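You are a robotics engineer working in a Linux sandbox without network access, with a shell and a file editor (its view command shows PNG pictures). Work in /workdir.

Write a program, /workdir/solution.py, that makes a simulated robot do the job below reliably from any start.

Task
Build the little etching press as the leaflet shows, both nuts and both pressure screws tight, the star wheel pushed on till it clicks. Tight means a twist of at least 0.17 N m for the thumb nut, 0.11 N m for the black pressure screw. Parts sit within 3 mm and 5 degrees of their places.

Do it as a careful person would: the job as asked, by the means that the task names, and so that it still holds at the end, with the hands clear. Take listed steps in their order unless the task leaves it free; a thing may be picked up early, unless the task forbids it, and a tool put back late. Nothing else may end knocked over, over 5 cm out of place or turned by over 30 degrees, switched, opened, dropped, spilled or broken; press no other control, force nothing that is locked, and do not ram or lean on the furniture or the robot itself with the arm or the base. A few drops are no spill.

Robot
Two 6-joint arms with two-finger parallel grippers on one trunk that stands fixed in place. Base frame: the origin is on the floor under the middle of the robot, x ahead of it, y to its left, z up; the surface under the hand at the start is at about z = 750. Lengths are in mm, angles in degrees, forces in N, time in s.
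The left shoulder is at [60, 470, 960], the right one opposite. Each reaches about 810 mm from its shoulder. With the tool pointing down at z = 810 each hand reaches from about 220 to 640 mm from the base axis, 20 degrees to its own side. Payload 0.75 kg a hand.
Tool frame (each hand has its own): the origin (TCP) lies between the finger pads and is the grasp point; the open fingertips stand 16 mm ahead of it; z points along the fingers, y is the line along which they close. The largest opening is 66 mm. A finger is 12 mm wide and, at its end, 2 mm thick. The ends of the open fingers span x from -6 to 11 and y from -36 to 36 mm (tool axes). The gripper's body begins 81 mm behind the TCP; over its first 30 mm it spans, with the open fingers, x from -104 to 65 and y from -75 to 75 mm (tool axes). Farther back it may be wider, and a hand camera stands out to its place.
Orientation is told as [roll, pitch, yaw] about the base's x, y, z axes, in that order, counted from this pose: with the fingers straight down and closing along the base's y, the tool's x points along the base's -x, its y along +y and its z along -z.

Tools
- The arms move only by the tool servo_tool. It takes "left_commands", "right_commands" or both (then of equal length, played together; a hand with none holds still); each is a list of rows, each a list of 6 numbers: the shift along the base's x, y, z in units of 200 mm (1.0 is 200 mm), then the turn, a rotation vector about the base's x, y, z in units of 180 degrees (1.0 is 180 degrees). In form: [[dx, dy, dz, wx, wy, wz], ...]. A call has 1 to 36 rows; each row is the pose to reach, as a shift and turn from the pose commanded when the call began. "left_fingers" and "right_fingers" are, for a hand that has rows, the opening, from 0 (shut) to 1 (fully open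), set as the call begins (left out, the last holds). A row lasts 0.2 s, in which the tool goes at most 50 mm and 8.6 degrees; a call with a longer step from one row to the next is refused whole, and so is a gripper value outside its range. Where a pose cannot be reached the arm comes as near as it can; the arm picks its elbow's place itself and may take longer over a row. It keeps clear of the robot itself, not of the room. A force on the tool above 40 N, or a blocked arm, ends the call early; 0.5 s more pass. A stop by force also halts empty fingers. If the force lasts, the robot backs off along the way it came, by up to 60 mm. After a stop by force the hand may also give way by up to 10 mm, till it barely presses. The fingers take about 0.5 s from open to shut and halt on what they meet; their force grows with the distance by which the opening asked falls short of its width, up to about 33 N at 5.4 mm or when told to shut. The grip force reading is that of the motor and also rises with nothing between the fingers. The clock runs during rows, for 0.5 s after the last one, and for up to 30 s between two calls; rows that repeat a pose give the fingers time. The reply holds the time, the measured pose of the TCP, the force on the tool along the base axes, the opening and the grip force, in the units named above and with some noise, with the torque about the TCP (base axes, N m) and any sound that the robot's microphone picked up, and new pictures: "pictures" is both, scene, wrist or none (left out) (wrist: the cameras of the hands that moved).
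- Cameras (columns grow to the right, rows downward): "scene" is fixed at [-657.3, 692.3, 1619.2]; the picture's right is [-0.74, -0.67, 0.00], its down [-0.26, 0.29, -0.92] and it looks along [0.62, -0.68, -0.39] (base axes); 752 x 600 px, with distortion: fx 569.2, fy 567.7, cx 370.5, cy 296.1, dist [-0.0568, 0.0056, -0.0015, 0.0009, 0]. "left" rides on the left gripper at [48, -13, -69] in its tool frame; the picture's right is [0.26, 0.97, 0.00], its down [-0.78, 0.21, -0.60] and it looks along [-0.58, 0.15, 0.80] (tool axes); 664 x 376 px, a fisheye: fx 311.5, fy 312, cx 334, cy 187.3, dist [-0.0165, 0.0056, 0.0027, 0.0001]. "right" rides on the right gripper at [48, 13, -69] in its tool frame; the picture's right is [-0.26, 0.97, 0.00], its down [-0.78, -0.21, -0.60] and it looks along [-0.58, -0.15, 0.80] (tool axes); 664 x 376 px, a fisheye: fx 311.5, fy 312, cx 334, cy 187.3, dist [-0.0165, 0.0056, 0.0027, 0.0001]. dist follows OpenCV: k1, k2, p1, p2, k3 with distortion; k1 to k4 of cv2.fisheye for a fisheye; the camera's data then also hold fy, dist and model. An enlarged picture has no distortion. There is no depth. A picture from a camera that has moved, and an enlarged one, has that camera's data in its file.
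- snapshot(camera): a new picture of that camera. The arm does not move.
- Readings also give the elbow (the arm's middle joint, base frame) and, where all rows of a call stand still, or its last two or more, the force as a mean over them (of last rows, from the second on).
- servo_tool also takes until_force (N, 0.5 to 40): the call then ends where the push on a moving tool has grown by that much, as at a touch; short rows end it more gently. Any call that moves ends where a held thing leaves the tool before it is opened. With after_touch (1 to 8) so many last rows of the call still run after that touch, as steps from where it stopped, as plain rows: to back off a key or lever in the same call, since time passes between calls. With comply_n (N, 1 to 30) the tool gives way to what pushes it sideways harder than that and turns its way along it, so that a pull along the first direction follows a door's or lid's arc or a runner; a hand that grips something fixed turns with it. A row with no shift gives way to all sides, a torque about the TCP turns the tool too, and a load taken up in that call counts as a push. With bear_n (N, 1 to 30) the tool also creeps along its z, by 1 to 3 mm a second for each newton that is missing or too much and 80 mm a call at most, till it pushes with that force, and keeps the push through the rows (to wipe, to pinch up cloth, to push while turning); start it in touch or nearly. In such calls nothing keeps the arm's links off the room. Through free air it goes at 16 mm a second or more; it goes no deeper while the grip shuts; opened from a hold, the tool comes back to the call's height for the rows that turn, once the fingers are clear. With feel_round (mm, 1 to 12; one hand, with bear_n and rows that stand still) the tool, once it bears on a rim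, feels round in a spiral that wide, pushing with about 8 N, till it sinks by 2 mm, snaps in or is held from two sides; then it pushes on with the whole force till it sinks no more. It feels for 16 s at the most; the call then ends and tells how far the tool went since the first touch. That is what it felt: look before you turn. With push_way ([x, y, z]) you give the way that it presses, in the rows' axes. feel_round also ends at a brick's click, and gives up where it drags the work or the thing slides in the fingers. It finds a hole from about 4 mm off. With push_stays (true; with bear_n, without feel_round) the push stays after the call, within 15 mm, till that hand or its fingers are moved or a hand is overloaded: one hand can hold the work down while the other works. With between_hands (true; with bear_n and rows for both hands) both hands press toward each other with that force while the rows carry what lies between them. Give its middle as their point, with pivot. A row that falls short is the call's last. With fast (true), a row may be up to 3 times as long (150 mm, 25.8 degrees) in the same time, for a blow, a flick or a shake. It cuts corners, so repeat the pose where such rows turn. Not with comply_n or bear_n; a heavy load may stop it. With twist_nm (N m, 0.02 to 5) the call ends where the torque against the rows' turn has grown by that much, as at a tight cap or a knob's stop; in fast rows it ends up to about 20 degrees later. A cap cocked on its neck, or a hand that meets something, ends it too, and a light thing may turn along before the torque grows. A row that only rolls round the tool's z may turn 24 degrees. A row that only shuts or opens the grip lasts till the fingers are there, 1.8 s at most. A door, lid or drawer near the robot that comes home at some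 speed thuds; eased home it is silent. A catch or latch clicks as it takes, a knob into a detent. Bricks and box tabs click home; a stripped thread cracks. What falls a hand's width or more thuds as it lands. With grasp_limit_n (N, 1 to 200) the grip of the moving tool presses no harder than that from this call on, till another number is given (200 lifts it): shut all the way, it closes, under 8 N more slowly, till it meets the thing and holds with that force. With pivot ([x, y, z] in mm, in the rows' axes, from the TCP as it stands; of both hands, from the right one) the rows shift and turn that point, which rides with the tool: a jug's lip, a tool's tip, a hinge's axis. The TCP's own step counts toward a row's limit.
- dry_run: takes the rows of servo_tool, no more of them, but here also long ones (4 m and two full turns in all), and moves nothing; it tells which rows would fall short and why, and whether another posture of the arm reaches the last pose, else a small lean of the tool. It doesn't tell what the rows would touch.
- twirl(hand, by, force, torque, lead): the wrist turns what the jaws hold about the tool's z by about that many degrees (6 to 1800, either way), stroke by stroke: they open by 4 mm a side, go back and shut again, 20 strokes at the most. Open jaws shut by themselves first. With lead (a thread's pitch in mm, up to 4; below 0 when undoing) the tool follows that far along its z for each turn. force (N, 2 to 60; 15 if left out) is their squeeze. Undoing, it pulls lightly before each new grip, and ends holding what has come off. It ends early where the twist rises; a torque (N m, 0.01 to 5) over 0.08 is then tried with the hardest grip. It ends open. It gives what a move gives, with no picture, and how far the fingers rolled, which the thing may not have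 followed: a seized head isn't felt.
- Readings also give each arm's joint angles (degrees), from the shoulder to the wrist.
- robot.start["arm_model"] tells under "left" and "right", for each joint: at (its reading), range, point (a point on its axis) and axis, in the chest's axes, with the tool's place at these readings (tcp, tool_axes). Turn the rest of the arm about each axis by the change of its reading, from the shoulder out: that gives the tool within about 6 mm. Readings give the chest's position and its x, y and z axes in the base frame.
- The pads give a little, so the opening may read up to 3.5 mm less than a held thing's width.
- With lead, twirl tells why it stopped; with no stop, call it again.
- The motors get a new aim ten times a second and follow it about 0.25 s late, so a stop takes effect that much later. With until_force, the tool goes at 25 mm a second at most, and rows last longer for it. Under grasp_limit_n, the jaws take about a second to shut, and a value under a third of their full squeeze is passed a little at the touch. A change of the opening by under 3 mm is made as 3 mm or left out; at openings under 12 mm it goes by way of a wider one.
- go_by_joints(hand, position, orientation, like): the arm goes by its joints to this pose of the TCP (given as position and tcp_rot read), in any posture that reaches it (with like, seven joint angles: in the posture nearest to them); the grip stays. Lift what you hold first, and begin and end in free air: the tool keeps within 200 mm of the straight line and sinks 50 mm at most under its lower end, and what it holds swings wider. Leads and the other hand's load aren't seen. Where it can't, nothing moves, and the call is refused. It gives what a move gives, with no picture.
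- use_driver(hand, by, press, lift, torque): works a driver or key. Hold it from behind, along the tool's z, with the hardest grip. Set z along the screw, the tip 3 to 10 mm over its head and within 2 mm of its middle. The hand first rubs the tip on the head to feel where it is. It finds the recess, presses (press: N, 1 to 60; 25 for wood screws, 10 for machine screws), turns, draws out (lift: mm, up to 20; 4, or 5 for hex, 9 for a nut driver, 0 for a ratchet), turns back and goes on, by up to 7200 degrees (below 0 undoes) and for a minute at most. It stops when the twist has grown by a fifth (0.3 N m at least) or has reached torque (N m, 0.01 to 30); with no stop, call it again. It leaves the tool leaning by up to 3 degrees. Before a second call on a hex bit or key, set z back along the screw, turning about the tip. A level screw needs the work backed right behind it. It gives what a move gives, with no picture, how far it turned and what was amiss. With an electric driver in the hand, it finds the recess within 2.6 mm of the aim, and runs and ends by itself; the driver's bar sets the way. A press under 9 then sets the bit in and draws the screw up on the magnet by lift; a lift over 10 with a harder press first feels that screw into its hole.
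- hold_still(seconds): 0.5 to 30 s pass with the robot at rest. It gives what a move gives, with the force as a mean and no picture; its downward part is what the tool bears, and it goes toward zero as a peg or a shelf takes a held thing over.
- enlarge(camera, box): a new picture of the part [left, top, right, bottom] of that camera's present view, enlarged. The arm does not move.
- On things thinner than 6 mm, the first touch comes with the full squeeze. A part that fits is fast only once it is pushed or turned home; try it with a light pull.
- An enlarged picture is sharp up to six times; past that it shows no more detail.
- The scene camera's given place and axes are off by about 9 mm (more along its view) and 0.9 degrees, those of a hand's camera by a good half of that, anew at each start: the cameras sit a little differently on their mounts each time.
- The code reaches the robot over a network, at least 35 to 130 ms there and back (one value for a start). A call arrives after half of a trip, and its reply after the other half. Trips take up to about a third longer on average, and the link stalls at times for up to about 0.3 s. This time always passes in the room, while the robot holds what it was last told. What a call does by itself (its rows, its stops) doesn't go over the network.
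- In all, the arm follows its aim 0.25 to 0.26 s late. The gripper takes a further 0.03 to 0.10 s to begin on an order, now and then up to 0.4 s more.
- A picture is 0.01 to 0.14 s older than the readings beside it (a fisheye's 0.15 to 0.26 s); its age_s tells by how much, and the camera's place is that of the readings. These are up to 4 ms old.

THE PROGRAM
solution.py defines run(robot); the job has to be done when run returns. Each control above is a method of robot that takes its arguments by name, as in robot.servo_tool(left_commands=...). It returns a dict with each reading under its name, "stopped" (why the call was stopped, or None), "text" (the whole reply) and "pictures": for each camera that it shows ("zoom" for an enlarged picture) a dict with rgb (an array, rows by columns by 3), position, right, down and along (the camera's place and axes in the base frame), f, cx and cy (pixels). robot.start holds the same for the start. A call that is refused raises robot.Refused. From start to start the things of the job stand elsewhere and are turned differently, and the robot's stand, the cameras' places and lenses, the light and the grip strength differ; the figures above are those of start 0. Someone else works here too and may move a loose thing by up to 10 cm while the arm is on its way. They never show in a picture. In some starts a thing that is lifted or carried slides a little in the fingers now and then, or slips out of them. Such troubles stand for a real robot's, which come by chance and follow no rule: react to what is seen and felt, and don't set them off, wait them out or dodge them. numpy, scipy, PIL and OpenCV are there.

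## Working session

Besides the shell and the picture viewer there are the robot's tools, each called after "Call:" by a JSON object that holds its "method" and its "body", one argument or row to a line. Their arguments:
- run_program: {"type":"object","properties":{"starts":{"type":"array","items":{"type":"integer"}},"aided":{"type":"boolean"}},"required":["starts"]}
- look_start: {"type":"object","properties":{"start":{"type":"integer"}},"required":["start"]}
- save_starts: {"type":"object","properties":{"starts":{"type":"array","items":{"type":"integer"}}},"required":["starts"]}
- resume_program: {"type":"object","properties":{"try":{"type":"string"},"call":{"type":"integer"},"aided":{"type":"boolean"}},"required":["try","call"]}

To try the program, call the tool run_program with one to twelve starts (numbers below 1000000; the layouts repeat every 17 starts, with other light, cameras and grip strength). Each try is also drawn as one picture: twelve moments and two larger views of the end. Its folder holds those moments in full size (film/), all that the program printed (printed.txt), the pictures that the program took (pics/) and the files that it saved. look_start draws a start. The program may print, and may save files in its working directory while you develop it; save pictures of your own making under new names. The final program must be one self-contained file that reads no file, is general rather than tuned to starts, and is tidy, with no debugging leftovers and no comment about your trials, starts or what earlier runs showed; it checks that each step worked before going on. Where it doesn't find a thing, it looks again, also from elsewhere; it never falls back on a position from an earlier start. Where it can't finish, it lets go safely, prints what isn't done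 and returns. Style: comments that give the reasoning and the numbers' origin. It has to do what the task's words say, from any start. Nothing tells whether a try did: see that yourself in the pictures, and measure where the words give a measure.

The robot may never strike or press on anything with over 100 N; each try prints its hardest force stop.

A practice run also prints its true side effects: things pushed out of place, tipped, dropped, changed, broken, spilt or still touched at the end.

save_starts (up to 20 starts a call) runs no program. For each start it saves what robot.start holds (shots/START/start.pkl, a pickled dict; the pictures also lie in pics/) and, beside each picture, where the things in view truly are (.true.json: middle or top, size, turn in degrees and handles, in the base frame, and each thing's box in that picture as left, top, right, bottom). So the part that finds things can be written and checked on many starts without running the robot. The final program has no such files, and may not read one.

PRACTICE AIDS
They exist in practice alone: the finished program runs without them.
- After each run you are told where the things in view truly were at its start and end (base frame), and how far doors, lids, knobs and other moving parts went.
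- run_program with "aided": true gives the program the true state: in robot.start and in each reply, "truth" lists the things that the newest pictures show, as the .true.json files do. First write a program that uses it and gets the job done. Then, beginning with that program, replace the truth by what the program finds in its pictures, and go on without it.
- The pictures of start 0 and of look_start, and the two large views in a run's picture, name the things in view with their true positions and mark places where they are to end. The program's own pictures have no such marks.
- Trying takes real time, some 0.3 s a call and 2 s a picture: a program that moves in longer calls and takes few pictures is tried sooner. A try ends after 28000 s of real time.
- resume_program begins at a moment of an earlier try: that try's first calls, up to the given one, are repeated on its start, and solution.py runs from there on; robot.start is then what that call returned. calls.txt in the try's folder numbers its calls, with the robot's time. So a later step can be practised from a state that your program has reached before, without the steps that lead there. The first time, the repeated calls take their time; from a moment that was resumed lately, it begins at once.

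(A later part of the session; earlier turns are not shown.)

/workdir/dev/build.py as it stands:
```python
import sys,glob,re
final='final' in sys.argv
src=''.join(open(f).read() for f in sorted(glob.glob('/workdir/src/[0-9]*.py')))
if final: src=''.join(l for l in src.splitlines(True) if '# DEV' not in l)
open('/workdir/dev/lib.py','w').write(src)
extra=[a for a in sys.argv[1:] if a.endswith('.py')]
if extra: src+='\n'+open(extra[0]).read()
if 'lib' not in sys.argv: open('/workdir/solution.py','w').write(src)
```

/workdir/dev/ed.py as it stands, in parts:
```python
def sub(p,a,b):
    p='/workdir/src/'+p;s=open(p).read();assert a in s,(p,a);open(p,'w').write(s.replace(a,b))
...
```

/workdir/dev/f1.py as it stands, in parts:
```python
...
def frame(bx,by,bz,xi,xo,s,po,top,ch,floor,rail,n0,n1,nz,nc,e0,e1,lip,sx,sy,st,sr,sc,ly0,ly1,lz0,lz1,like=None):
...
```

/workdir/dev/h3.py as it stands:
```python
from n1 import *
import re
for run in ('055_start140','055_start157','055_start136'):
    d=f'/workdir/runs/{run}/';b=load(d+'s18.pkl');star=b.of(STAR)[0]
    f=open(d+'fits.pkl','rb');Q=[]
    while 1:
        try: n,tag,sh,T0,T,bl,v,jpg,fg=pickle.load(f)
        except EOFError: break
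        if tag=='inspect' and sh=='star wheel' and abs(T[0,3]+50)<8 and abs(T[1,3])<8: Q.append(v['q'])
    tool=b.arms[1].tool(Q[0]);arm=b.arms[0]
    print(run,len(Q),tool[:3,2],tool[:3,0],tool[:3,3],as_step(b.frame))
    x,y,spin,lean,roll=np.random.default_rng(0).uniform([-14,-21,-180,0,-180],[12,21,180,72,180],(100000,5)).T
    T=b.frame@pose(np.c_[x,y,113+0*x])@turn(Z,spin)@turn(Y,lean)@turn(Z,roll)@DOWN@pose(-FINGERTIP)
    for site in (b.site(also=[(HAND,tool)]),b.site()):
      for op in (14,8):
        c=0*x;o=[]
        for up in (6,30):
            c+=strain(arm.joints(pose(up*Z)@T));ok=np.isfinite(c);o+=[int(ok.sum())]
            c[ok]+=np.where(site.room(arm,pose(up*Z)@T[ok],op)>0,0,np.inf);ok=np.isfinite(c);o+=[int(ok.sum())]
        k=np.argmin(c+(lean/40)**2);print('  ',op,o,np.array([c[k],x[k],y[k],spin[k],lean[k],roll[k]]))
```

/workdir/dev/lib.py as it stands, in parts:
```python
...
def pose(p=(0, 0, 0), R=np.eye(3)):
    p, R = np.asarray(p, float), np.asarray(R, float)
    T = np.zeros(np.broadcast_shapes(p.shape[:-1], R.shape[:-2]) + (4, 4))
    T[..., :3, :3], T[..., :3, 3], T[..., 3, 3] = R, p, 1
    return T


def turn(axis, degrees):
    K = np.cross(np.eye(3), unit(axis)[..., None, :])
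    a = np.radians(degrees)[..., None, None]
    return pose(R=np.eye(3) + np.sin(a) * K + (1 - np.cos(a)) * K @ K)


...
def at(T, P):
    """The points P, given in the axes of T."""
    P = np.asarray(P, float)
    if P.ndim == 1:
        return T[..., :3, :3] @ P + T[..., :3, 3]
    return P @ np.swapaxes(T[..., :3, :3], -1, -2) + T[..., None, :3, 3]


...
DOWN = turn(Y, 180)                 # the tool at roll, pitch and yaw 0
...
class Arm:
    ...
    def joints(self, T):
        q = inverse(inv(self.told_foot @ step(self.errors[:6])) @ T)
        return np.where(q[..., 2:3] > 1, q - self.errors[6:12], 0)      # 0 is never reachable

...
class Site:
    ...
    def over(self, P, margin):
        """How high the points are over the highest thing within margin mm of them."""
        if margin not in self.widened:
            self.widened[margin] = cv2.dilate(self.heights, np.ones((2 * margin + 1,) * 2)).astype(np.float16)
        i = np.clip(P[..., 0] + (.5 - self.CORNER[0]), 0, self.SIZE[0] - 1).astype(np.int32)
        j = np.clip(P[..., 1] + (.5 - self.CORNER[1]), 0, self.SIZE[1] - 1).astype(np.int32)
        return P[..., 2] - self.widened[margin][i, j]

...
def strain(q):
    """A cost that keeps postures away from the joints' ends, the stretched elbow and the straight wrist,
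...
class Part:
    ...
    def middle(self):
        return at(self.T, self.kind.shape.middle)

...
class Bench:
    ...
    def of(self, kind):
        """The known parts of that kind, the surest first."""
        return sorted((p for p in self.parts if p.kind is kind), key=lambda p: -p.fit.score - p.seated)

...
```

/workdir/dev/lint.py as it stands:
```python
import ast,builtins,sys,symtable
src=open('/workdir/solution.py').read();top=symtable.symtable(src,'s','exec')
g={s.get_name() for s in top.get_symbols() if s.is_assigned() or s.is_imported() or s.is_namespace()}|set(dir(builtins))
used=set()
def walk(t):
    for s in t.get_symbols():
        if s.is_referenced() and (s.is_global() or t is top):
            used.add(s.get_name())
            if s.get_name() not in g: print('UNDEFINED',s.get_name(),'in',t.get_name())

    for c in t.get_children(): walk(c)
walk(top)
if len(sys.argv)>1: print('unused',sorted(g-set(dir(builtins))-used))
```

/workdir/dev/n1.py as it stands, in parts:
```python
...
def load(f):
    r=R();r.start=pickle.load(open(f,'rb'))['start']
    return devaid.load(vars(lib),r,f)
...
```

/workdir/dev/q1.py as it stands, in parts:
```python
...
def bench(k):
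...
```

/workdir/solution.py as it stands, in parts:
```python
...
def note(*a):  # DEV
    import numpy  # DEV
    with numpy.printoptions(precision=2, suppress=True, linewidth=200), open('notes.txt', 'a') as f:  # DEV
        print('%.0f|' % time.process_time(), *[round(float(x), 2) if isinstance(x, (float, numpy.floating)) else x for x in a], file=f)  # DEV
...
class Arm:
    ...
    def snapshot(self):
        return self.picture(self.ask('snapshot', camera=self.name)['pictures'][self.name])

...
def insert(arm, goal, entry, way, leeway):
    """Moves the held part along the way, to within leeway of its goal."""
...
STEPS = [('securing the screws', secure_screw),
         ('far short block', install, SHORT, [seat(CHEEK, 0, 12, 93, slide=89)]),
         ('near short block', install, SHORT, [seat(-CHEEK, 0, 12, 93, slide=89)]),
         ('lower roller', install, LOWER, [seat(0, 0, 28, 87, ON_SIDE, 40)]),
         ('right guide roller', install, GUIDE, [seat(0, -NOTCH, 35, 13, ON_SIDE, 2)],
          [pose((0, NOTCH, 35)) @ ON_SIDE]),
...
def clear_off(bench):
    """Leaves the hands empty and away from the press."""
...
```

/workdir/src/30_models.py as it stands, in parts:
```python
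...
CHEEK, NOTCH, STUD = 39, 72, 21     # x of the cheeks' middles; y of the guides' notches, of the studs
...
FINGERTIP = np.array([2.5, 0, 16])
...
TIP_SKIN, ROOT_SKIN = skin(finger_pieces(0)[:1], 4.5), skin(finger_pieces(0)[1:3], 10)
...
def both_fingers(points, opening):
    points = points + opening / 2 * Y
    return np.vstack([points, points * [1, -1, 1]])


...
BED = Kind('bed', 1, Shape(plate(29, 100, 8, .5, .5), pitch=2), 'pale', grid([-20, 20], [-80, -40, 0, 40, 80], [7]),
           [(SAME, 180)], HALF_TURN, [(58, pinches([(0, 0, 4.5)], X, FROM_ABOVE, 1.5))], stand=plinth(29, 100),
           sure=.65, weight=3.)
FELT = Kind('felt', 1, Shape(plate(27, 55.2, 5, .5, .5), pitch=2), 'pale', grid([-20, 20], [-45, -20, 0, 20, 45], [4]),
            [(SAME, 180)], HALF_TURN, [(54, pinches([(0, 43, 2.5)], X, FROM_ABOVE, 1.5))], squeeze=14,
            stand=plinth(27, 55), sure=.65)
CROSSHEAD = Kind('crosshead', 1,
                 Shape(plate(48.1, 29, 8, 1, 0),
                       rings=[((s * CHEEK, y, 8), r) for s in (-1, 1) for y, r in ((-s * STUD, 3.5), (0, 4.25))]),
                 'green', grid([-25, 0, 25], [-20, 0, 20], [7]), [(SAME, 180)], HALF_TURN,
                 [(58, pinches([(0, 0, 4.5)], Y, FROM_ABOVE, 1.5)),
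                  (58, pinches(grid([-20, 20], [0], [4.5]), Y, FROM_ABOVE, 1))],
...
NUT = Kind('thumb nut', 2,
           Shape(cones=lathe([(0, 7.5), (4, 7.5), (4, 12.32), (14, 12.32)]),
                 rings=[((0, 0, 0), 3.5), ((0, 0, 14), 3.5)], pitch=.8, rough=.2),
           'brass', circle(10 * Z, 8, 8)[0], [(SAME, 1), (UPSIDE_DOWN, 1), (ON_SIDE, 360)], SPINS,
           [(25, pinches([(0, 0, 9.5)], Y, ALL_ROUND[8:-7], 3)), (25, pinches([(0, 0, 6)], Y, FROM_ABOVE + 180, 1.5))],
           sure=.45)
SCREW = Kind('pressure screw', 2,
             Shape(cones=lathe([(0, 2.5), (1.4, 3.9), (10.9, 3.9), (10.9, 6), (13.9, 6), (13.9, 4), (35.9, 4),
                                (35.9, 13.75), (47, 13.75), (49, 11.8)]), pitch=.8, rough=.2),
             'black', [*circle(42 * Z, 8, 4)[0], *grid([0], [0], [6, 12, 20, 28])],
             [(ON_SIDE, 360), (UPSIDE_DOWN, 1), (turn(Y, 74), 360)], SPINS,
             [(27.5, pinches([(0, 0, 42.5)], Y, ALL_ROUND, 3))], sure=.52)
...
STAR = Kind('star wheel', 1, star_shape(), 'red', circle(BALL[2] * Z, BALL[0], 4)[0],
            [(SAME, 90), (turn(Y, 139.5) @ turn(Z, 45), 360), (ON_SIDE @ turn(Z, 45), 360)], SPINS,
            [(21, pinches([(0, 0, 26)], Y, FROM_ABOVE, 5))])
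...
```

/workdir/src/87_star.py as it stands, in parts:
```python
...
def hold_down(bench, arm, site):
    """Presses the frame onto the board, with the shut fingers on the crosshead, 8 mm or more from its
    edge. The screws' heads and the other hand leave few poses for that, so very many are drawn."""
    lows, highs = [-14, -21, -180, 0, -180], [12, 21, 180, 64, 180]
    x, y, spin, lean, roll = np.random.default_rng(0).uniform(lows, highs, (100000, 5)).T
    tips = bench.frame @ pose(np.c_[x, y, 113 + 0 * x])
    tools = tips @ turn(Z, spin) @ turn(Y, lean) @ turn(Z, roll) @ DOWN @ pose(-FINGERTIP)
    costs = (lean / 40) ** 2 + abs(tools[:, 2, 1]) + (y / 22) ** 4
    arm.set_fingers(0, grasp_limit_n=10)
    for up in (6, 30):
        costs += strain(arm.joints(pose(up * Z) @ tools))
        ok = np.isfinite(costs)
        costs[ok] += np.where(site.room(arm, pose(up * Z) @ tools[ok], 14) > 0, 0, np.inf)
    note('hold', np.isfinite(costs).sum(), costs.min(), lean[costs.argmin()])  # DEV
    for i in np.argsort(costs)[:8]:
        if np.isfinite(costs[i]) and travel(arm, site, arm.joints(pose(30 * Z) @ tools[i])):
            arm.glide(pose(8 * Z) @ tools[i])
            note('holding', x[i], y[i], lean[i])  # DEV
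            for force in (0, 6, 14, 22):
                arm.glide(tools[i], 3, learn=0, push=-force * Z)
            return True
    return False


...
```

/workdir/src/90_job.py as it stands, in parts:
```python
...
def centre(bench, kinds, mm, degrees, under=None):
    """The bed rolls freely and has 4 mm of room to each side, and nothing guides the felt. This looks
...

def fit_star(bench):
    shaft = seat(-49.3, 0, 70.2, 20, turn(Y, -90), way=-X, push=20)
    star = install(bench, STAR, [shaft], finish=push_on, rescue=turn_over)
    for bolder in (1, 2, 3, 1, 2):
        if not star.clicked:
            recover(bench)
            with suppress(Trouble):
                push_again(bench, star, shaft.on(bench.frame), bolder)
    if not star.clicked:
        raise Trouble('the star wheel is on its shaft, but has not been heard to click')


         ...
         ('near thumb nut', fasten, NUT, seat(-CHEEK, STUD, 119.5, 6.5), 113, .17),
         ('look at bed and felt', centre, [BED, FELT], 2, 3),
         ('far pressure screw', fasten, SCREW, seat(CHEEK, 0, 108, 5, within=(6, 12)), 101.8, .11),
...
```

```bash
cd /workdir; cat src/50_site.py; cat dev/n1.py; grep -n "def site" -A28 src/60_search.py
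```

```text
# ---------------------------------------------------------------------------------------------
# What stands where, and paths that keep clear of it.
# ---------------------------------------------------------------------------------------------
class Site:
    """A map of the greatest height at each millimetre: all obstacles count as solid down to the table."""
    CORNER, SIZE = np.array([-500, -850]), np.array([900, 1700])

    def __init__(self, solids):
        self.heights = np.full(self.SIZE, TABLE_TOP, np.float32)
        x0, x1, y0, y1 = BOARD - np.repeat(self.CORNER, 2)
        self.heights[x0:x1, y0:y1] = BOARD_TOP
        self.widened = {}
        for shape, T in solids:
            for body, planes in zip(shape.bodies, np.split(shape.planes, shape.first[1:])):
                self.add(at(T, body), planes @ inv(T))

    def add(self, corners, planes):
        lo = np.clip(np.floor(corners[:, :2].min(0) - self.CORNER), 0, self.SIZE - 1).astype(int)
        hi = np.clip(np.ceil(corners[:, :2].max(0) - self.CORNER) + 1, 1, self.SIZE).astype(int)
        x, y = np.ogrid[lo[0]:hi[0], lo[1]:hi[1]]
        top, bottom = corners[:, 2].max(), corners[:, 2].min()
        for a, b, c, d in planes:
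            room = .3 - (a * (x + self.CORNER[0]) + b * (y + self.CORNER[1]) + d)
            if c > -1e-3:
                top = np.minimum(top, room / max(c, 1e-3))
            else:
                bottom = np.maximum(bottom, room / c)
        patch = self.heights[lo[0]:hi[0], lo[1]:hi[1]]
        np.maximum(patch, np.where(top >= bottom, top, TABLE_TOP), out=patch)

    def over(self, P, margin):
        """How high the points are over the highest thing within margin mm of them."""
        if margin not in self.widened:
            self.widened[margin] = cv2.dilate(self.heights, np.ones((2 * margin + 1,) * 2)).astype(np.float16)
        i = np.clip(P[..., 0] + (.5 - self.CORNER[0]), 0, self.SIZE[0] - 1).astype(np.int32)
        j = np.clip(P[..., 1] + (.5 - self.CORNER[1]), 0, self.SIZE[1] - 1).astype(np.int32)
        return P[..., 2] - self.widened[margin][i, j]

    def room(self, arm, tools, opening, carried=None, wide=False, least=0):
        """By how much each tool pose could sink before the hand comes too near to something: within a
        millimetre at the fingertips for careful moves; quick ones stray by up to a centimetre. Below
        `least` the answer is not worked out fully."""
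        tips, roots = both_fingers(TIP_SKIN, opening), both_fingers(ROOT_SKIN, opening)
        groups = [(arm.skin, 6, 3), (tips, 1, 0), (roots, 4, 2)] + [(carried, 1, 0)] * (carried is not None)
        room = np.full(len(tools), np.inf)
        for some in (slice(0, None, 13), slice(None)):
            for points, margin, height in groups:
                left = np.flatnonzero(room > least)
                for i in np.array_split(left, len(left) // 300 + 1):
                    P = at(tools[i], points[some])
                    over = self.over(P, margin + 10 * wide) - height - 12 * wide
                    if wide:        # also over the tallest loose part, wherever someone may have put it
                        over = np.minimum(over, P[..., 2] - 44)
                    room[i] = np.minimum(room[i], over.min(1))
        return room

    def leeway(self, arm, q, wide, least=0):
        """The room in each posture, for the hand with its present opening and load."""
        carried = arm.held and at(arm.held.grip, arm.held.kind.shape.P[::3])
        return self.room(arm, arm.tool(q), arm.opening, carried, wide, least)

    def clears(self, arm, q, wide):
        return self.leeway(arm, q, wide) > 0


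def strain(q):
    """A cost that keeps postures away from the joints' ends, the stretched elbow and the straight wrist,
    and the wrist off the chest, which it meets within 130 mm of the shoulders' line."""
    near = np.maximum(0, 1 - np.minimum(q - LOWEST, HIGHEST - q) / [10, 9, 10, 25, 18, 25])
    wrist = UPPER_ARM * np.exp(1j * np.radians(q[..., 1])) + FOREARM * np.exp(1j * np.radians(q[..., 1] + q[..., 2]))
    cramped = (wrist.imag * np.cos(np.radians(q[..., 0])) < 130) & (wrist.real < 120)
    return np.where(reachable(q), (2 * near ** 2).sum(-1) + 8 * cramped, np.inf)


def effort(a, b):
    """About the seconds that a move between two postures takes."""
    return (np.abs(a - b) / [25, 25, 35, 40, 40, 40]).max(-1)


def ways_up(arm, site, q):
    """Chains of postures from q to where the hand has room all round, each with its cost. They go
    straight up and then tip the upper arm back, which lifts the hand even at full stretch."""
    line = np.vstack([q, arm.joints(pose(np.outer(np.arange(10, 131, 10), Z)) @ arm.tool(q))])
    smooth = 1 + np.cumprod(reachable(line[1:]) & (abs(np.diff(line, axis=0)).max(1) < 20)).sum()
    lifts, ways = np.array([0, 2, 4, 7, 10, 14, 19, 26]), []
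    for n in {1, min(4, smooth), smooth}:
        bend = line[n - 1]
        tops = np.maximum(bend - np.outer(lifts, np.eye(6)[1]), np.minimum(LOWEST, bend))
        free = site.clears(arm, tops, True)
        if free.any():
            room = site.leeway(arm, between(bend, tops[free][0], .5), False, -np.inf)
            if room.min() >= min(0, room[0]):
                ways += [(n + lift, np.vstack([line[:n], top])) for lift, top in zip(lifts[free], tops[free])]
    return ways


def ways_out(arm, site):
    """The ways up from where the hand is. If there are none, as when it has come to rest just inside a
    margin, it first takes the least step that opens one."""
    here = arm.tool()
    steps = [pose(mm * way) @ here for mm in (5, 12, 25) for way in (-here[:3, 2], Z, -np.sign(here[1, 3]) * Y, -X)]
    for q in [arm.q, *arm.joints(np.array(steps))]:
        ways = ways_up(arm, site, q) if abs(q - arm.q).max() < 25 else []
        if ways:
            return [(cost, np.vstack([arm.q, chain])) for cost, chain in ways]
    return []


def find_way(arm, site, goal):
    """Rows from here to the goal: slowly up, quickly across, slowly down."""
    downs = ways_up(arm, site, goal)
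    pairs = [(i + j, up, down) for i, up in ways_out(arm, site) for j, down in downs]
    pairs.sort(key=lambda pair: pair[0])
    for i in np.unique(np.geomspace(1, len(pairs), 70).round().astype(int)) if pairs else ():      # low ones first
        _, up, down = pairs[i - 1]
        if site.clears(arm, between(up[-1], down[-1], 1.2), True).all():
            legs = (up, 24), (np.array([up[-1], down[-1]]), 42), (down[::-1], 20)
            return np.vstack([paced(chain, pace) for chain, pace in legs if np.ptp(chain, axis=0).any()] + [goal])
    return None


def travel(arm, site, goal, then=()):
    """A move through free air. False where there is no way, or where the robot itself is in it or in
    that of the postures that are to follow."""
    if arm.adrift() and site.clears(arm, arm.q[None], True)[0]:
        arm.anchor()
    path = find_way(arm, site, goal)
    if path is None:
        note('no way', arm.q, goal)  # DEV
        return False
    trial = arm.rows(arm.aims(np.array([*path[::-1][::len(path) // 33 + 1][::-1], *then]))[0])
    text = arm.ask('dry_run', **{arm.name + '_commands': trial})['text']
    if 'every row' not in text:
        note('dry run refuses', arm.q, goal, len(trial), text)  # DEV
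        return False
    arm.bias = arm.bias * .5
    if arm.adrift():
        note('adrift', arm.anchored, inverse(inv(arm.shoulder) @ arm.aim) - arm.holding_up(arm.q))  # DEV
        n = site.clears(arm, np.vstack([arm.q, path[:-1]]), True).argmax()      # the first row in free air
        if n:
            arm.follow(path[:n], learn=0)
        arm.anchor()
        path = path[n:]
    arm.follow(path, rest=4)
    return True


def views(arm, site, target, distances, lowest=45, count=500):
    """Postures that show the target between the open fingers, from at least `lowest` degrees up."""
    random = np.random.default_rng(int(arm.reply['t'] * 10))
    spin, roll = random.uniform(-180, 180, (2, count))
    slant = np.degrees(np.arccos(random.uniform(np.sin(np.radians(lowest)), 1, count)))
    # The fingers take up the picture's lower half, so the target is put 8 degrees above its middle.
    cameras = pose(target) @ turn(Z, spin) @ turn(Y, 180 - slant) @ turn(Z, roll) \
        @ pose(-random.uniform(*distances, count)[:, None] * Z) @ turn(X, -8)
    q = arm.joints(cameras @ inv(arm.mount()))
    q = q[strain(q) < 1]
    return q[site.clears(arm, q, True)]


def travel_to_best(arm, site, postures, costs):
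    costs = costs + effort(postures, arm.q) + strain(postures)
    return any(np.isfinite(costs[i]) and travel(arm, site, postures[i]) for i in np.argsort(costs)[:8])


def park(arm, site):
    """Draws the hand up and back, as far out to its own side as there is room."""
    side, outward = np.sign(arm.shoulder[1, 3]), np.array([25, 10, -5, -20, -35]).repeat(2)
    q = np.array([[side * a, -15, 110, 0, 80, arm.q[5] * (k % 2)] for k, a in enumerate(outward)])
    costs = np.where(site.clears(arm, q, True) & site.clears(arm, q + side * np.eye(6)[0] * 2, True), -outward, np.inf)
    if effort(q[costs == costs.min()], arm.q).min() > .3:
        travel_to_best(arm, site, q, costs)
import pickle,sys,numpy as np
sys.path.insert(0,'/workdir/dev')
import lib,devaid
from lib import *
np.set_printoptions(precision=1,suppress=True,linewidth=200)
class R:
    Refused=Exception
def load(f):
    r=R();r.start=pickle.load(open(f,'rb'))['start']
    return devaid.load(vars(lib),r,f)
if __name__=='__main__':
    b=load('/workdir/runs/042_start0/s0.pkl');arm=b.arms[1]
    part=[p for p in b.parts if p.kind is SHORT][1]
    arm.q=np.array([ 67.79,60.69,64.35,-60.9,30.1,81.19]);goal=np.array([ 23.53,67.11,30.09,41.89,69.13,-80.29])
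    part.T=pose((-165.43,173.44,21.2))@turn(Z,30-90)@pose(-SHORT.shape.middle);part.grip=inv(arm.tool())@part.T;arm.held=part;arm.opening=18.8
    site=b.site(part)
    print([ (c,w[-1]) for c,w in ways_up(arm,site,arm.q)]);print([ (c,w[-1]) for c,w in ways_up(arm,site,goal)])
    q=arm.q
    line = np.vstack([q, arm.joints(pose(np.outer(np.arange(10, 131, 10), Z)) @ arm.tool(q))]);print(line)
    print(site.leeway(arm,line,False,-np.inf),site.leeway(arm,line,True,-np.inf))
    u=ways_up(arm,site,arm.q);d=ways_up(arm,site,goal)
    for i,a in u[-3:]:
        for j,c in d[-3:]:
            print(i,j,site.leeway(arm,between(a[-1],c[-1],1.2),True,-np.inf).min())
127:    def site(self, without=None, also=()):
128-        stands = [(p.kind.stand, p.T) for p in self.parts if p.kind.raised and p.untouched]
129-        return Site([*self.solids(without), *self.fixtures, *stands, *also])
130-
131-    def blockers(self, part, eye):
132-        """The solids that may hide some of the part from the eye."""
133-        shape = part.kind.shape
134-        sight = between(part.middle(), eye, 15)
135-        return [(other, T) for other, T in self.solids(part) + [(SLAB, SAME)] * bool(ground(part.middle()) < BOARD_TOP)
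136-                if length(sight - at(T, other.middle)).min() < other.radius + shape.radius]
137-
138-    def of(self, kind):
139-        """The known parts of that kind, the surest first."""
140-        return sorted((p for p in self.parts if p.kind is kind), key=lambda p: -p.fit.score - p.seated)
141-
142-    def missing(self):
143-        return [k for k in KINDS if len(self.of(k)) < k.count]
144-
145-    def use(self, arm):
146-        """Takes the other arm out of this one's way."""
147-        for other in self.arms:
148-            if other is not arm:
149-                park(other, self.site())
150-        return arm
151-
152-    def get_bearings(self):
153-        """Until the frame is found, the hands stay over anything that could stand on the table, and
154-        hardly farther out than the shoulders."""
155-        unknown = Site([(Shape([box(-499, 399, -849, 849, 0, 140)], pitch=900), SAME), (walls(520), SAME)])
```

```bash
cd /workdir/dev; PYTHONPATH=.:$PYTHONPATH timeout 500 python h3.py
```

```text
055_start140 3 [ 0.9 -0.1 -0.4] [0.4 0.2 0.9] [-87.6  -0.5  73.1] [ 0.7  0.1  0.   0.   0.  -0.1]
   14 [3251, 0, 0, 0] [   inf    2.6   -9.7 -165.2    1.2  112.8]
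   8 [3251, 0, 0, 0] [   inf    2.6   -9.7 -165.2    1.2  112.8]
   14 [3251, 0, 0, 0] [   inf    2.6   -9.7 -165.2    1.2  112.8]
   8 [3251, 0, 0, 0] [   inf    2.6   -9.7 -165.2    1.2  112.8]
055_start157 9 [ 0.9 -0.1 -0.4] [0.4 0.3 0.9] [-89.2  -1.6  70.4] [-0.5 -0.2  0.   0.   0.  -0.1]
   14 [3354, 0, 0, 0] [   inf    2.6   -9.7 -165.2    1.2  112.8]
   8 [3354, 0, 0, 0] [   inf    2.6   -9.7 -165.2    1.2  112.8]
   14 [3354, 0, 0, 0] [   inf    2.6   -9.7 -165.2    1.2  112.8]
   8 [3354, 0, 0, 0] [   inf    2.6   -9.7 -165.2    1.2  112.8]
055_start136 1 [ 0.9 -0.1 -0.4] [0.4 0.2 0.9] [-85.6   2.7  70.7] [ 1.6  1.8  0.   0.   0.  -0.2]
   14 [4034, 44, 39, 39] [   0.1    1.8   20.1  115.    50.9 -168.7]
   8 [4034, 259, 223, 223] [   0.    -6.6   15.1  125.7   49.1 -100.5]
   14 [4034, 46, 41, 41] [   0.1    1.8   20.1  115.    50.9 -168.7]
   8 [4034, 320, 279, 279] [  0.    4.   18.7 136.5  48.4  35.4]
```

```bash
cd /workdir/dev; cat > h4.py <<'E'
from n1 import *
for run in ('055_start140','055_start136'):
    d=f'/workdir/runs/{run}/';b=load(d+'s18.pkl');arm=b.arms[0]
    print(arm.shoulder[:3,3],CHEEK,STUD,[(p.kind.name,p.middle().round()) for p in b.parts if p.kind in (NUT,SCREW,CROSSHEAD,STAR)])
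    x,y,spin,lean,roll=np.random.default_rng(0).uniform([-14,-21,-180,0,-180],[12,21,180,72,180],(100000,5)).T
    T=b.frame@pose(np.c_[x,y,113+0*x])@turn(Z,spin)@turn(Y,lean)@turn(Z,roll)@DOWN@pose(-FINGERTIP)
    site=b.site()
    T=pose(6*Z)@T
    ok=np.isfinite(strain(arm.joints(T)))
    print('lean',np.percentile(lean[ok],[0,10,50,90]),'spin',np.percentile(spin[ok],[0,10,50,90,100]))
    tips, roots = both_fingers(TIP_SKIN, 8), both_fingers(ROOT_SKIN, 8)
    R=[]
    for points, margin, height in [(arm.skin, 6, 3), (tips, 1, 0), (roots, 4, 2)]:
        r=(site.over(at(T[ok],points),margin)-height).min(1);R.append(r);print(np.percentile(r,[10,50,90,99,100]),(r>0).sum())
    R=np.array(R);k=np.argsort(-R.min(0))[:8]
    print(np.c_[R.T,x[ok],y[ok],spin[ok],lean[ok],roll[ok]][k])
    H=site.heights;c=-site.CORNER
    print(H[c[0]-60:c[0]+61:6,c[1]-48:c[1]+49:6].astype(int))
E
PYTHONPATH=.:$PYTHONPATH timeout 500 python h4.py; sed -n 1,120p ../src/30_models.py
```

```text
[ 60. 470. 960.] 39 21 [('crosshead', array([  1.,   0., 110.])), ('star wheel', array([-66.,  -1.,  70.])), ('pressure screw', array([-38.,   0., 127.])), ('pressure screw', array([ 40.,   0., 127.])), ('thumb nut', array([-38.,  21., 120.])), ('thumb nut', array([ 40., -21., 120.]))]
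lean [42.8 51.9 60.9 69.9] spin [ 87.9 103.2 127.2 149.3 163.8]
[20.6 46.2 72.9 88.1 97.9] 3201
[-36.1 -17.1  -2.3  -1.1  -0.1] 0
[-36.4 -14.9  22.9  61.3  68.6] 868
[[ 84.   -0.5  13.1  -3.   19.4 116.9  45.4  -0.5]
 [ 77.4  -0.5   5.3   2.6   5.8 103.9  59.8  -1.1]
 [ 90.   -0.6   8.2  -4.9   9.2 103.   54.   -2.2]
 [ 40.6  -0.7   0.7   6.1  -4.7 106.9  60.4 -87.4]
 [ 75.1  -0.8   3.6  -3.1   2.4  97.1  60.3  -5.3]
 [ 46.5  -0.9  16.8   6.    6.2 112.7  53.5 -88.2]
 [ 76.5  -0.9  29.5  10.3  11.1  99.8  60.2  -1.1]
 [ 39.   -0.9   5.   -0.3  -1.7 108.9  57.  -97. ]]
[[ -5  62  -5  -5  -5 114 117  79  80  78  34  -5  -5  79  85  88  -5]
 [  8  63  59  61   8 114 116  79  80  78  34   8   8   8  85  87   8]
 [  8   8   8   8   8   8 100 151 151 151 100 127 127   8   8   8   8]
 [ 40  40  40  40 113 113 150 151 151 151 150 127 127 127  40  40  40]
 [ 40  40  40  40 113 113 150 151 151 151 151 127 127 127  40  40  40]
 [  8   8   8   8 113 113 114 151 151 151 127 127 127   8   8   8   8]
 [ 55  55  55  55 113 113 114 114 149 115 115 115 115  55  55  55  55]
 [ 55  55  55  55 113 113 114 114 114 115 115 115 115  55  55  55  55]
 [ 55  55  55  55 113 113 114 114 114 115 115 115 115  55  55  55  55]
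 [ 55  55  55  55 113 113 114 114 114 115 115 115 115  55  55  55  55]
 [ 55  55  55  55 113 113 114 114 114 115 115 115 115  55  55  55  55]
 [ 55  55  55  55 113 113 114 114 114 115 115 115 115  55  55  55  55]
 [ 55  55  55  55 113 113 114 114 114 115 115 115 115  55  55  55  55]
 [ 55  55  55  55 113 113 114 114 114 115 115 115 115  55  55  55  55]
 [ 55  55  55  55 113 113 114 114 114 115 115 115 115  55  55  55  55]
 [ 50  50  50  50 127 127 114 151 151 151 115 115 115  50  50  50  50]
 [ 40  40  40 127 127 127 150 151 151 151 150 115 115  40  40  40  40]
 [ 40  40  40 127 127 127 150 151 151 151 151 115 115  40  40  40  40]
 [  8   8   8 127 127 127 127 151 151 151 115 115 115   8   8   8   8]
 [  8   8   8   8   8   8   8   8 149   8   8   8   8   8   8   8   8]
 [ -5  -5  -5  -5  -5  -5  -5  -5  -5  -5  -5  -5  -5  -5  -5  -5  -5]]
[ 60. 470. 960.] 39 21 [('crosshead', array([  2.,   2., 109.])), ('star wheel', array([-65.,   2.,  70.])), ('pressure screw', array([-37.,   2., 126.])), ('pressure screw', array([ 40.,   1., 126.])), ('thumb nut', array([ 40., -20., 120.])), ('thumb nut', array([-37.,  23., 120.]))]
lean [42.1 50.8 60.4 69.9] spin [ 92.1 107.  132.8 155.9 171.6]
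[ 20.3  45.4  71.9  90.4 101.2] 3993
[-37.1 -22.5   0.1   1.6   2.7] 429
[-38.7 -19.6  10.   58.8  68.6] 797
[[ 88.1   2.7  13.1  -3.   19.4 116.9  45.4  -0.5]
 [ 91.3   2.1   8.2  -4.9   9.2 103.   54.   -2.2]
 [ 95.    2.1   9.2  -4.   20.6 120.8  50.9  -4.6]
 [ 95.1   2.1  20.9  -3.7  20.9 106.3  50.   -6. ]
 [ 60.9   2.    3.7   5.   10.  124.5  47.9 176.2]
 [ 94.3   1.9  31.2   3.4  15.5 107.2  52.2   5.9]
 [ 77.4   1.9   5.3   2.6   5.8 103.9  59.8  -1.1]
 [ 53.8   1.9   4.    8.6  20.9 135.9  46.3 173.1]]
[[ -5  75  -5  -5  -5  -5  -5  77 117 116  74  -5  -5  -5  -5  72  73]
 [ -5  76  72  72  72  72  72  77 118 118  74  72  71  71  71  74  74]
 [  8   8   8   8   8   8   8 149 150 150  74   8 127   8   8   8   8]
 [ 40  40  40  40 112 112 112 150 150 150 150 127 127 127  40  40  40]
 [ 40  40  40  40 112 112 148 150 150 150 150 127 127 127  40  40  40]
 [  8   8   8   8 112 112 112 150 150 150 150 127 127 127   8   8   8]
 [ 55  55  55  55 112 112 112 112 149 148 112 112 112 112  55  55  54]
 [ 55  55  55  55 112 112 112 112 112 112 112 112 112 112  55  55  55]
 [ 55  55  55  55 112 112 112 112 112 112 112 112 112 112  55  55  55]
 [ 55  55  55  55 112 112 112 112 112 112 112 112 112 112  55  55  55]
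 [ 55  55  55  55 112 112 112 112 112 112 112 112 112 112  55  55  55]
 [ 55  55  55  55 112 112 112 112 112 112 112 112 112 112  55  55  55]
 [ 55  55  55  55 112 112 112 112 112 112 112 112 112 112  55  55  55]
 [ 55  55  55  55 112 112 112 112 112 112 112 112 112 112  55  55  55]
 [ 55  55  55  55 112 112 112 112 112 112 112 112 112 112  55  55  55]
 [ 50  50  50  50 127 127 112 150 150 150 112 112 112 112  55  55  55]
 [ 40  40  40 127 127 127 127 150 150 150 150 112 112 112  40  40  40]
 [ 40  40  40 127 127 127 149 150 150 150 150 112 112 112  40  40  40]
 [  8   8   8   8 127 127 127 150 150 150 149 112 112 112   8   8   8]
 [  8   8   8   8   8   8   8   8 149   8   8   8   8   8   8   8   8]
 [ -5  -5  -5  -5  -5  -5  -5  -5  -5  -5  -5  -5  -5  -5  -5  -5  -5]]


# ---------------------------------------------------------------------------------------------
# The press and the hand. All sizes were measured by fitting these models to close-up pictures.
# The world's axes are those of the press frame: the origin lies in the middle of its
# underside, x runs along the rollers away from the nameplate, y along the bed, z up.
# ---------------------------------------------------------------------------------------------
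CHEEK, NOTCH, STUD = 39, 72, 21     # x of the cheeks' middles; y of the guides' notches, of the studs


def plate(a, b, h, top, bottom, z=0):
    """The pieces of a plate of half sizes a and b and height h, with bevels at its top and bottom."""
    rings = [[(x * (a - c), y * (b - c), z + up) for x, y in ((-1, -1), (1, -1), (1, 1), (-1, 1))]
             for c, up in ((bottom, 0), (0, bottom), (0, h - top), (top, h))]
    return [loft(p, q) for p, q in zip(rings, rings[1:]) if p != q]


def frame_shape(more=(), pitch=2.5):
    half_cheek = [[(10.4, 8), (29, 8), (29, 105), (12.4, 105), (10.4, 103)],        # post
                  [(29, 8), (67.7, 8), (67.7, 38.3), (66, 40), (29, 40)],           # rail
                  [(67.7, 8), (76.3, 8), (76.3, 31), (67.7, 31)],                   # under the notch
                  [(76.3, 8), (92, 8), (86, 40), (78, 40), (76.3, 38.3)]]           # end
    prisms, studs = [box(-55, 55, -95, 95, 0, 8), *more], []
    for x in (-CHEEK, CHEEK):
        prisms += [box(x - 6, x + 6, -10.4, 10.4, 8, 12)]
        prisms += [prism(np.array(o) * [side, 1], 0, x - 6, x + 6) for o in half_cheek for side in (-1, 1)]
        studs += lathe([(105, 3), (125, 3), (126, 2)], pose((x, -STUD * np.sign(x), 0)))
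    label = [(-45.1, 32, 17.3), (-45.1, 64, 17.3), (-45.1, 64, 29.4), (-45.1, 32, 29.4)]
    return Shape(prisms, studs, lines=list(zip(label, np.roll(label, 1, 0))), pitch=pitch)


FRAME, CAPPED = frame_shape(), frame_shape(plate(48.1, 29, 8, 1, 0, 105), 1.5)     # the latter has its crosshead on

BOARD = (-220, 112, -410, 412)      # the kit is laid out on this board: x from, x to, y from, y to
BOARD_TOP, TABLE_TOP = -5., -15.    # the frame has 5 mm feet, and the board is 10 mm thick
SLAB = Shape([box(*BOARD, TABLE_TOP, BOARD_TOP - 1)], pitch=900)
LEAFLET = Shape([prism([(143, -15), (400, -15), (400, 330), (225, 330)], 1, -215, 215)], pitch=200)
REACH = 680     # the hands stay this near to the frame's middle: a wall stands 725 mm to its side


def walls(y):
    return Shape([box(-600, 500, *sorted((side * y, side * 900)), 0, 2000) for side in (-1, 1)], pitch=900)


# The robot's own platform in the base frame, with the 15 mm by which its controller keeps off it.
PLATFORM = Shape([box(-200, 180, -700, 700, 700, 845)], pitch=900)


def ground(P):
    """The level under these points: the board, or the table round it."""
    x, y = P[..., 0], P[..., 1]
    return np.where((x > BOARD[0]) & (x < BOARD[1]) & (y > BOARD[2]) & (y < BOARD[3]), BOARD_TOP, TABLE_TOP)


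def near_edge(P, within):
    """Whether the board's edge passes that near to the point."""
    return np.ptp(ground(P + within * np.array(grid([-1, 1], [-1, 1], [0])))) > 0


# A finger's cross sections (z, x from, x to, y from, y to), y counted from half the opening.
FINGER = [(16, -2.5, 8, 0, 1.5), (-20, -15.5, 15, 3.5, 17.6), (-42, -27, 26, 5.5, 27), (-68, -22, 22, 7, 27)]
FINGERTIP = np.array([2.5, 0, 16])


def finger_pieces(opening):
    pieces = []
    for side in (1, -1):
        rings = [[(x, side * (opening / 2 + y), z) for x, y in ((x0, y0), (x1, y0), (x1, y1), (x0, y1))]
                 for z, x0, x1, y0, y1 in FINGER]
        pieces += [loft(a, b) for a, b in zip(rings, rings[1:])]
    return pieces


def skin(pieces, pitch):
    """Points over the sides of lofted pieces."""
    points = []
    for V, _ in pieces:
        n = len(V) // 2
        for ring in np.linspace(V[:n], V[n:], int(length(V[n:] - V[:n]).max() / pitch) + 2):
            points += [between(a, b, pitch)[1:] for a, b in zip(ring, np.roll(ring, 1, 0))]
    return np.vstack(points)


TIP_SKIN, ROOT_SKIN = skin(finger_pieces(0)[:1], 4.5), skin(finger_pieces(0)[1:3], 10)
# The rest of the hand as boxes in the tool's axes, within the bounds that the robot's description gives.
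RAIL, HOUSING, WRIST = (-22, 22, -75, 75, -95, -67), (-104, -24, -23, 23, -130, -81), (-35, 35, -35, 35, -230, -95)
HAND = Shape(finger_pieces(30) + [box(*b) for b in (RAIL, HOUSING, WRIST, (25, 70, -35, 35, -105, -50))], pitch=100)


def hand_skin(*cameras):
    """Points over the rest of the hand: the fingers' rail, the housing beside it, the camera's cube
    round each of its possible places, and the wrist."""
    boxes = [RAIL, HOUSING, np.c_[np.min(cameras, 0) - (15, 15, 20), np.max(cameras, 0) + (15, 15, 10)].ravel()]
    fronts = [grid(np.arange(x0 + 11, x1, 13), np.arange(y0 + 11, y1, 13), [z1]) for x0, x1, y0, y1, _, z1 in boxes]
    return np.vstack([skin([box(*b) for b in boxes], 13), *fronts, skin([box(*WRIST)], 24)])


def both_fingers(points, opening):
    points = points + opening / 2 * Y
    return np.vstack([points, points * [1, -1, 1]])


def pinches(points, closing, leans, depth):
    """Tool poses in a part's axes. The fingers close along that axis and their tips pass the point by
    depth; at lean 0 they point along -z. The camera may be on either side."""
    grips = []
    for point in points:
        for lean in leans:
            for y in (closing, -closing):
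                R = turn(closing, lean) @ pose(R=np.c_[np.cross(y, -Z), y, -Z])
                grips.append(pose(point) @ R @ pose(depth * Z - FINGERTIP))
    return np.array(grips)


class Kind:
    """A kind of part.

    rests: for each way it can lie, the turn from its own axes and the yaw after which that repeats;
    alike: turns that leave it as it is; holds: (width, tool poses) for each way to take it, surest first;
    colour, tinted: points within the solid that show in that colour; squeeze: the grip's limit in N;
```

```bash
cd /workdir/dev; cat > /tmp/e.py <<'E'
from ed import *
sub('87_star.py','''    lows, highs = [-14, -21, -180, 0, -180], [12, 21, 180, 64, 180]
    x, y, spin, lean, roll = np.random.default_rng(0).uniform(lows, highs, (100000, 5)).T
    tips = bench.frame @ pose(np.c_[x, y, 113 + 0 * x])
''','''    lows, highs = [-13, -21, -180, 0, -180], [13, 21, 180, 64, 180]
    x, y, spin, lean, roll = np.random.default_rng(0).uniform(lows, highs, (100000, 5)).T
    tips = bench.of(CROSSHEAD)[0].T @ pose(np.c_[x, y, 8 + 0 * x])
''')
sub('87_star.py','pose(up * Z) @ tools[ok], 14)','pose(up * Z) @ tools[ok], 11)')
sub('90_job.py','''def fit_star(bench):''','''def realign(bench):
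    """Turning the nuts shakes the frame, and bed and felt may creep apart. This is the last chance to
    put the felt right on the bed, as the pressure screws will clamp the two together."""
    centre(bench, [FELT], 2.2, 3, under=BED)
    centre(bench, [BED, FELT], 2, 3)


def fit_star(bench):''')
sub('90_job.py',"('look at bed and felt', centre, [BED, FELT], 2, 3),","('look at bed and felt', realign),")
E
PYTHONPATH=. python /tmp/e.py; cat x_star3.py; grep -n "CROSSHEAD = " -A6 ../src/30_models.py; grep -n "SAVED\|gauge\|centred" ../runs/055_start157/notes.txt | tail -30
```

```text
def run(robot):
    import sys;sys.path.insert(0,'/workdir/dev');import devaid
    b=devaid.load(globals(),robot,'/workdir/runs/050_start118/s17.pkl')
    def st(tag):
        r=robot.snapshot(camera='scene');T=r.get('truth') or []
        T=T.get('things',T) if isinstance(T,dict) else T
        note('WATCH',tag,[(x['name'][:9],x['centre'],x.get('tilt')) for x in T if 'star' in x['name'] or 'long' in x['name'] or 'crossh' in x['name']])
    def drop(bench,arm,places,goal,entry):
        part=arm.held
        T=pose((-60,-190,-32))@goal
        travel(arm,bench.site(part),arm.joints(pose(40*Z)@T@inv(part.grip)))
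        arm.glide(pose(14*Z)@T@inv(part.grip))
        part.T=arm.tool()@part.grip
        let_go(arm,36);bench.lose(part);bench.tumbled.add(STAR);st('dropped')
        return True
    install(b,STAR,[seat(-49.3,0,70.2,20,turn(Y,-90),way=-X,push=20)],finish=drop)
    G=globals();real=G['rock'];n=[0]
    def weak(arm,goal,way,force,degrees):
        n[0]+=1
        if n[0]==1 and force>10: raise Trouble('test')
        real(arm,goal,way,force,degrees);st('rocked')
    G['rock']=weak
    to=G['turn_over']
    def to2(*a):
        to(*a);st('turned')
    G['turn_over']=to2
    fit_star(b);st('end');check_bed(b);clear_off(b)
213:CROSSHEAD = Kind('crosshead', 1,
214-                 Shape(plate(48.1, 29, 8, 1, 0),
215-                       rings=[((s * CHEEK, y, 8), r) for s in (-1, 1) for y, r in ((-s * STUD, 3.5), (0, 4.25))]),
216-                 'green', grid([-25, 0, 25], [-20, 0, 20], [7]), [(SAME, 180)], HALF_TURN,
217-                 [(58, pinches([(0, 0, 4.5)], Y, FROM_ABOVE, 1.5)),
218-                  (58, pinches(grid([-20, 20], [0], [4.5]), Y, FROM_ABOVE, 1))],
219-                 stand=plinth(48, 29), weight=1.2)
415:99|   centred ['bed'] 1 0.73 0.62
416:99| SAVED bed 7 460 t 602.0 672.3 MB 235
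455:101|   gauge bed 0.19 -1.5 -0.39
461:102|   gauge felt -0.72 -2.01 0.51
462:102|   centred ['felt'] 0 1.04 0.9
468:102|   gauge bed 0.22 -1.57 -0.4
474:103|   gauge felt -0.61 -2.0 0.48
492:106|   gauge bed -0.14 0.96 -0.55
498:108|   gauge felt -1.34 0.07 0.71
499:108|   centred ['bed', 'felt'] 1 1.34 0.71
500:108| SAVED felt 8 517 t 602.0 747.8 MB 235
536:110| SAVED long-shafted roller 9 547 t 602.0 792.0 MB 235
571:114| SAVED far tall block 10 575 t 602.0 834.0 MB 235
602:118| SAVED near tall block 11 602 t 602.0 879.9 MB 235
633:120| SAVED crosshead 12 627 t 602.0 914.5 MB 235
735:129| SAVED far thumb nut 13 750 t 602.0 1184.7 MB 235
848:148| SAVED near thumb nut 14 889 t 602.0 1481.9 MB 235
854:149|   gauge bed 2.16 1.38 -0.39
865:153|   gauge felt -2.15 0.09 2.93
879:157|   gauge bed 1.49 -0.95 -1.18
885:159|   gauge felt -2.62 0.51 2.51
886:159|   centred ['bed', 'felt'] 1 2.66 2.51
887:159| SAVED look at bed and felt 15 913 t 602.0 1510.7 MB 235
1050:172| SAVED far pressure screw 16 1083 t 602.0 1842.5 MB 235
1145:180| SAVED near pressure screw 17 1195 t 602.0 2105.6 MB 235
1252:189| SAVED star wheel 18 1298 t 2280.6 2306.3 MB 260
1258:190|   gauge bed 2.16 1.28 -1.42
1268:193|   gauge felt -1.76 -0.71 2.89
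1269:193|   centred ['bed', 'felt'] 0 2.52 2.89
1270:193| SAVED last look at bed and felt 19 1306 t 2280.6 2314.9 MB 260
```

```bash
cd /workdir/dev; cat > x_re.py <<'E'
def run(robot):
    import sys;sys.path.insert(0,'/workdir/dev');import devaid
    b=devaid.load(globals(),robot,'/workdir/runs/055_start157/s14.pkl')
    def st(tag):
        r=robot.snapshot(camera='scene');T=r.get('truth') or []
        T=T.get('things',T) if isinstance(T,dict) else T
        note('WATCH',tag,[(x['name'][:9],x['centre'],x.get('turn')) for x in T if any(k in x['name'] for k in ('star','long','crossh','bed','felt','tall'))])
    G=globals();real=G['shift']
    def sh(bench,part,by):
        note('SHIFT',part.kind.name,*by)
        real(bench,part,by);st('shifted')
    G['shift']=sh
    st('begin')
    for name,action,*details in STEPS[14:]:
        action(b,*details);st(name)
    clear_off(b)
E
python build.py x_re.py; python lint.py; tail -5 ../solution.py; ls ../runs | tail -3
```

```text
    G['shift']=sh
    st('begin')
    for name,action,*details in STEPS[14:]:
        action(b,*details);st(name)
    clear_off(b)
055_start145
055_start153
055_start157
```

Call:
{"method": "resume_program", "body": {
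  "try": "055_start157",
  "call": 889,
  "aided": true
}}

```text
start 157: the program ran to its end; ended at 2370 s after 477 calls; force stops 0; side effects: none; picture: runs/056_start157/film.png
truly, at the start (base frame, mm): short bearing block middle [316.0, -9.0, 766.0], turned 178.0 degrees; tall bearing block middle [307.0, -431.0, 773.0], turned 57.0 degrees; guide roller middle [430.0, 140.0, 775.0], turned -90.0 degrees; short bearing block middle [418.0, 288.0, 756.0], turned 82.0 degrees; tall bearing block middle [404.0, -174.0, 773.0], turned 118.0 degrees; guide roller middle [430.0, 205.0, 775.0], turned -90.0 degrees; lower roller middle [435.0, 50.0, 782.0], turned -90.0 degrees; long-shafted roller middle [435.0, -350.0, 782.0], turned -90.0 degrees; little press bed middle [560.0, 130.0, 773.0], turned -90.0 degrees; felt pad middle [335.0, -150.0, 772.0], turned -90.0 degrees; crosshead middle [450.0, -445.0, 773.0], turned -90.0 degrees; thumb nut middle [383.0, -278.0, 767.0], turned 75.0 degrees; thumb nut middle [306.0, -507.0, 767.0], turned -109.0 degrees; black pressure screw middle [277.0, -574.0, 764.0], turned -144.0 degrees; black pressure screw middle [482.0, -561.0, 766.0], turned -158.0 degrees; little star wheel middle [562.0, -395.0, 778.0], turned -90.0 degrees
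truly, at the end (base frame, mm): short bearing block middle [545.0, -150.0, 782.0], turned -90.0 degrees; guide roller middle [504.0, -79.0, 799.0], turned 90.0 degrees; short bearing block middle [467.0, -150.0, 782.0], turned 90.0 degrees; tall bearing block middle [466.0, -151.0, 852.0], turned -90.0 degrees; guide roller middle [505.0, -222.0, 799.0], turned -90.0 degrees; lower roller middle [507.0, -150.0, 792.0], turned -90.0 degrees; long-shafted roller middle [496.0, -151.0, 835.0], turned -89.0 degrees; little press bed middle [507.0, -150.0, 811.0], turned -92.0 degrees; felt pad middle [503.0, -151.0, 818.0], turned -88.0 degrees; crosshead middle [505.0, -151.0, 873.0], turned -90.0 degrees; thumb nut middle [466.0, -130.0, 884.0], turned 56.0 degrees; thumb nut middle [544.0, -171.0, 884.0], turned -19.0 degrees; black pressure screw middle [544.0, -151.0, 891.0], turned -88.0 degrees; black pressure screw middle [466.0, -151.0, 891.0], turned -165.0 degrees; little star wheel middle [438.0, -151.0, 835.0], turned -89.0 degrees; blue t-shirt middle [492.0, 641.0, 760.0], its own corners (two of the hem, then the upper outer ends) [[292.0, 792.0, 752.0], [315.0, 480.0, 752.0], [604.0, 429.0, 754.0], [589.0, 814.0, 751.0]], the middle of its top edge [600.0, 642.0, 752.0], 56% lying open
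```

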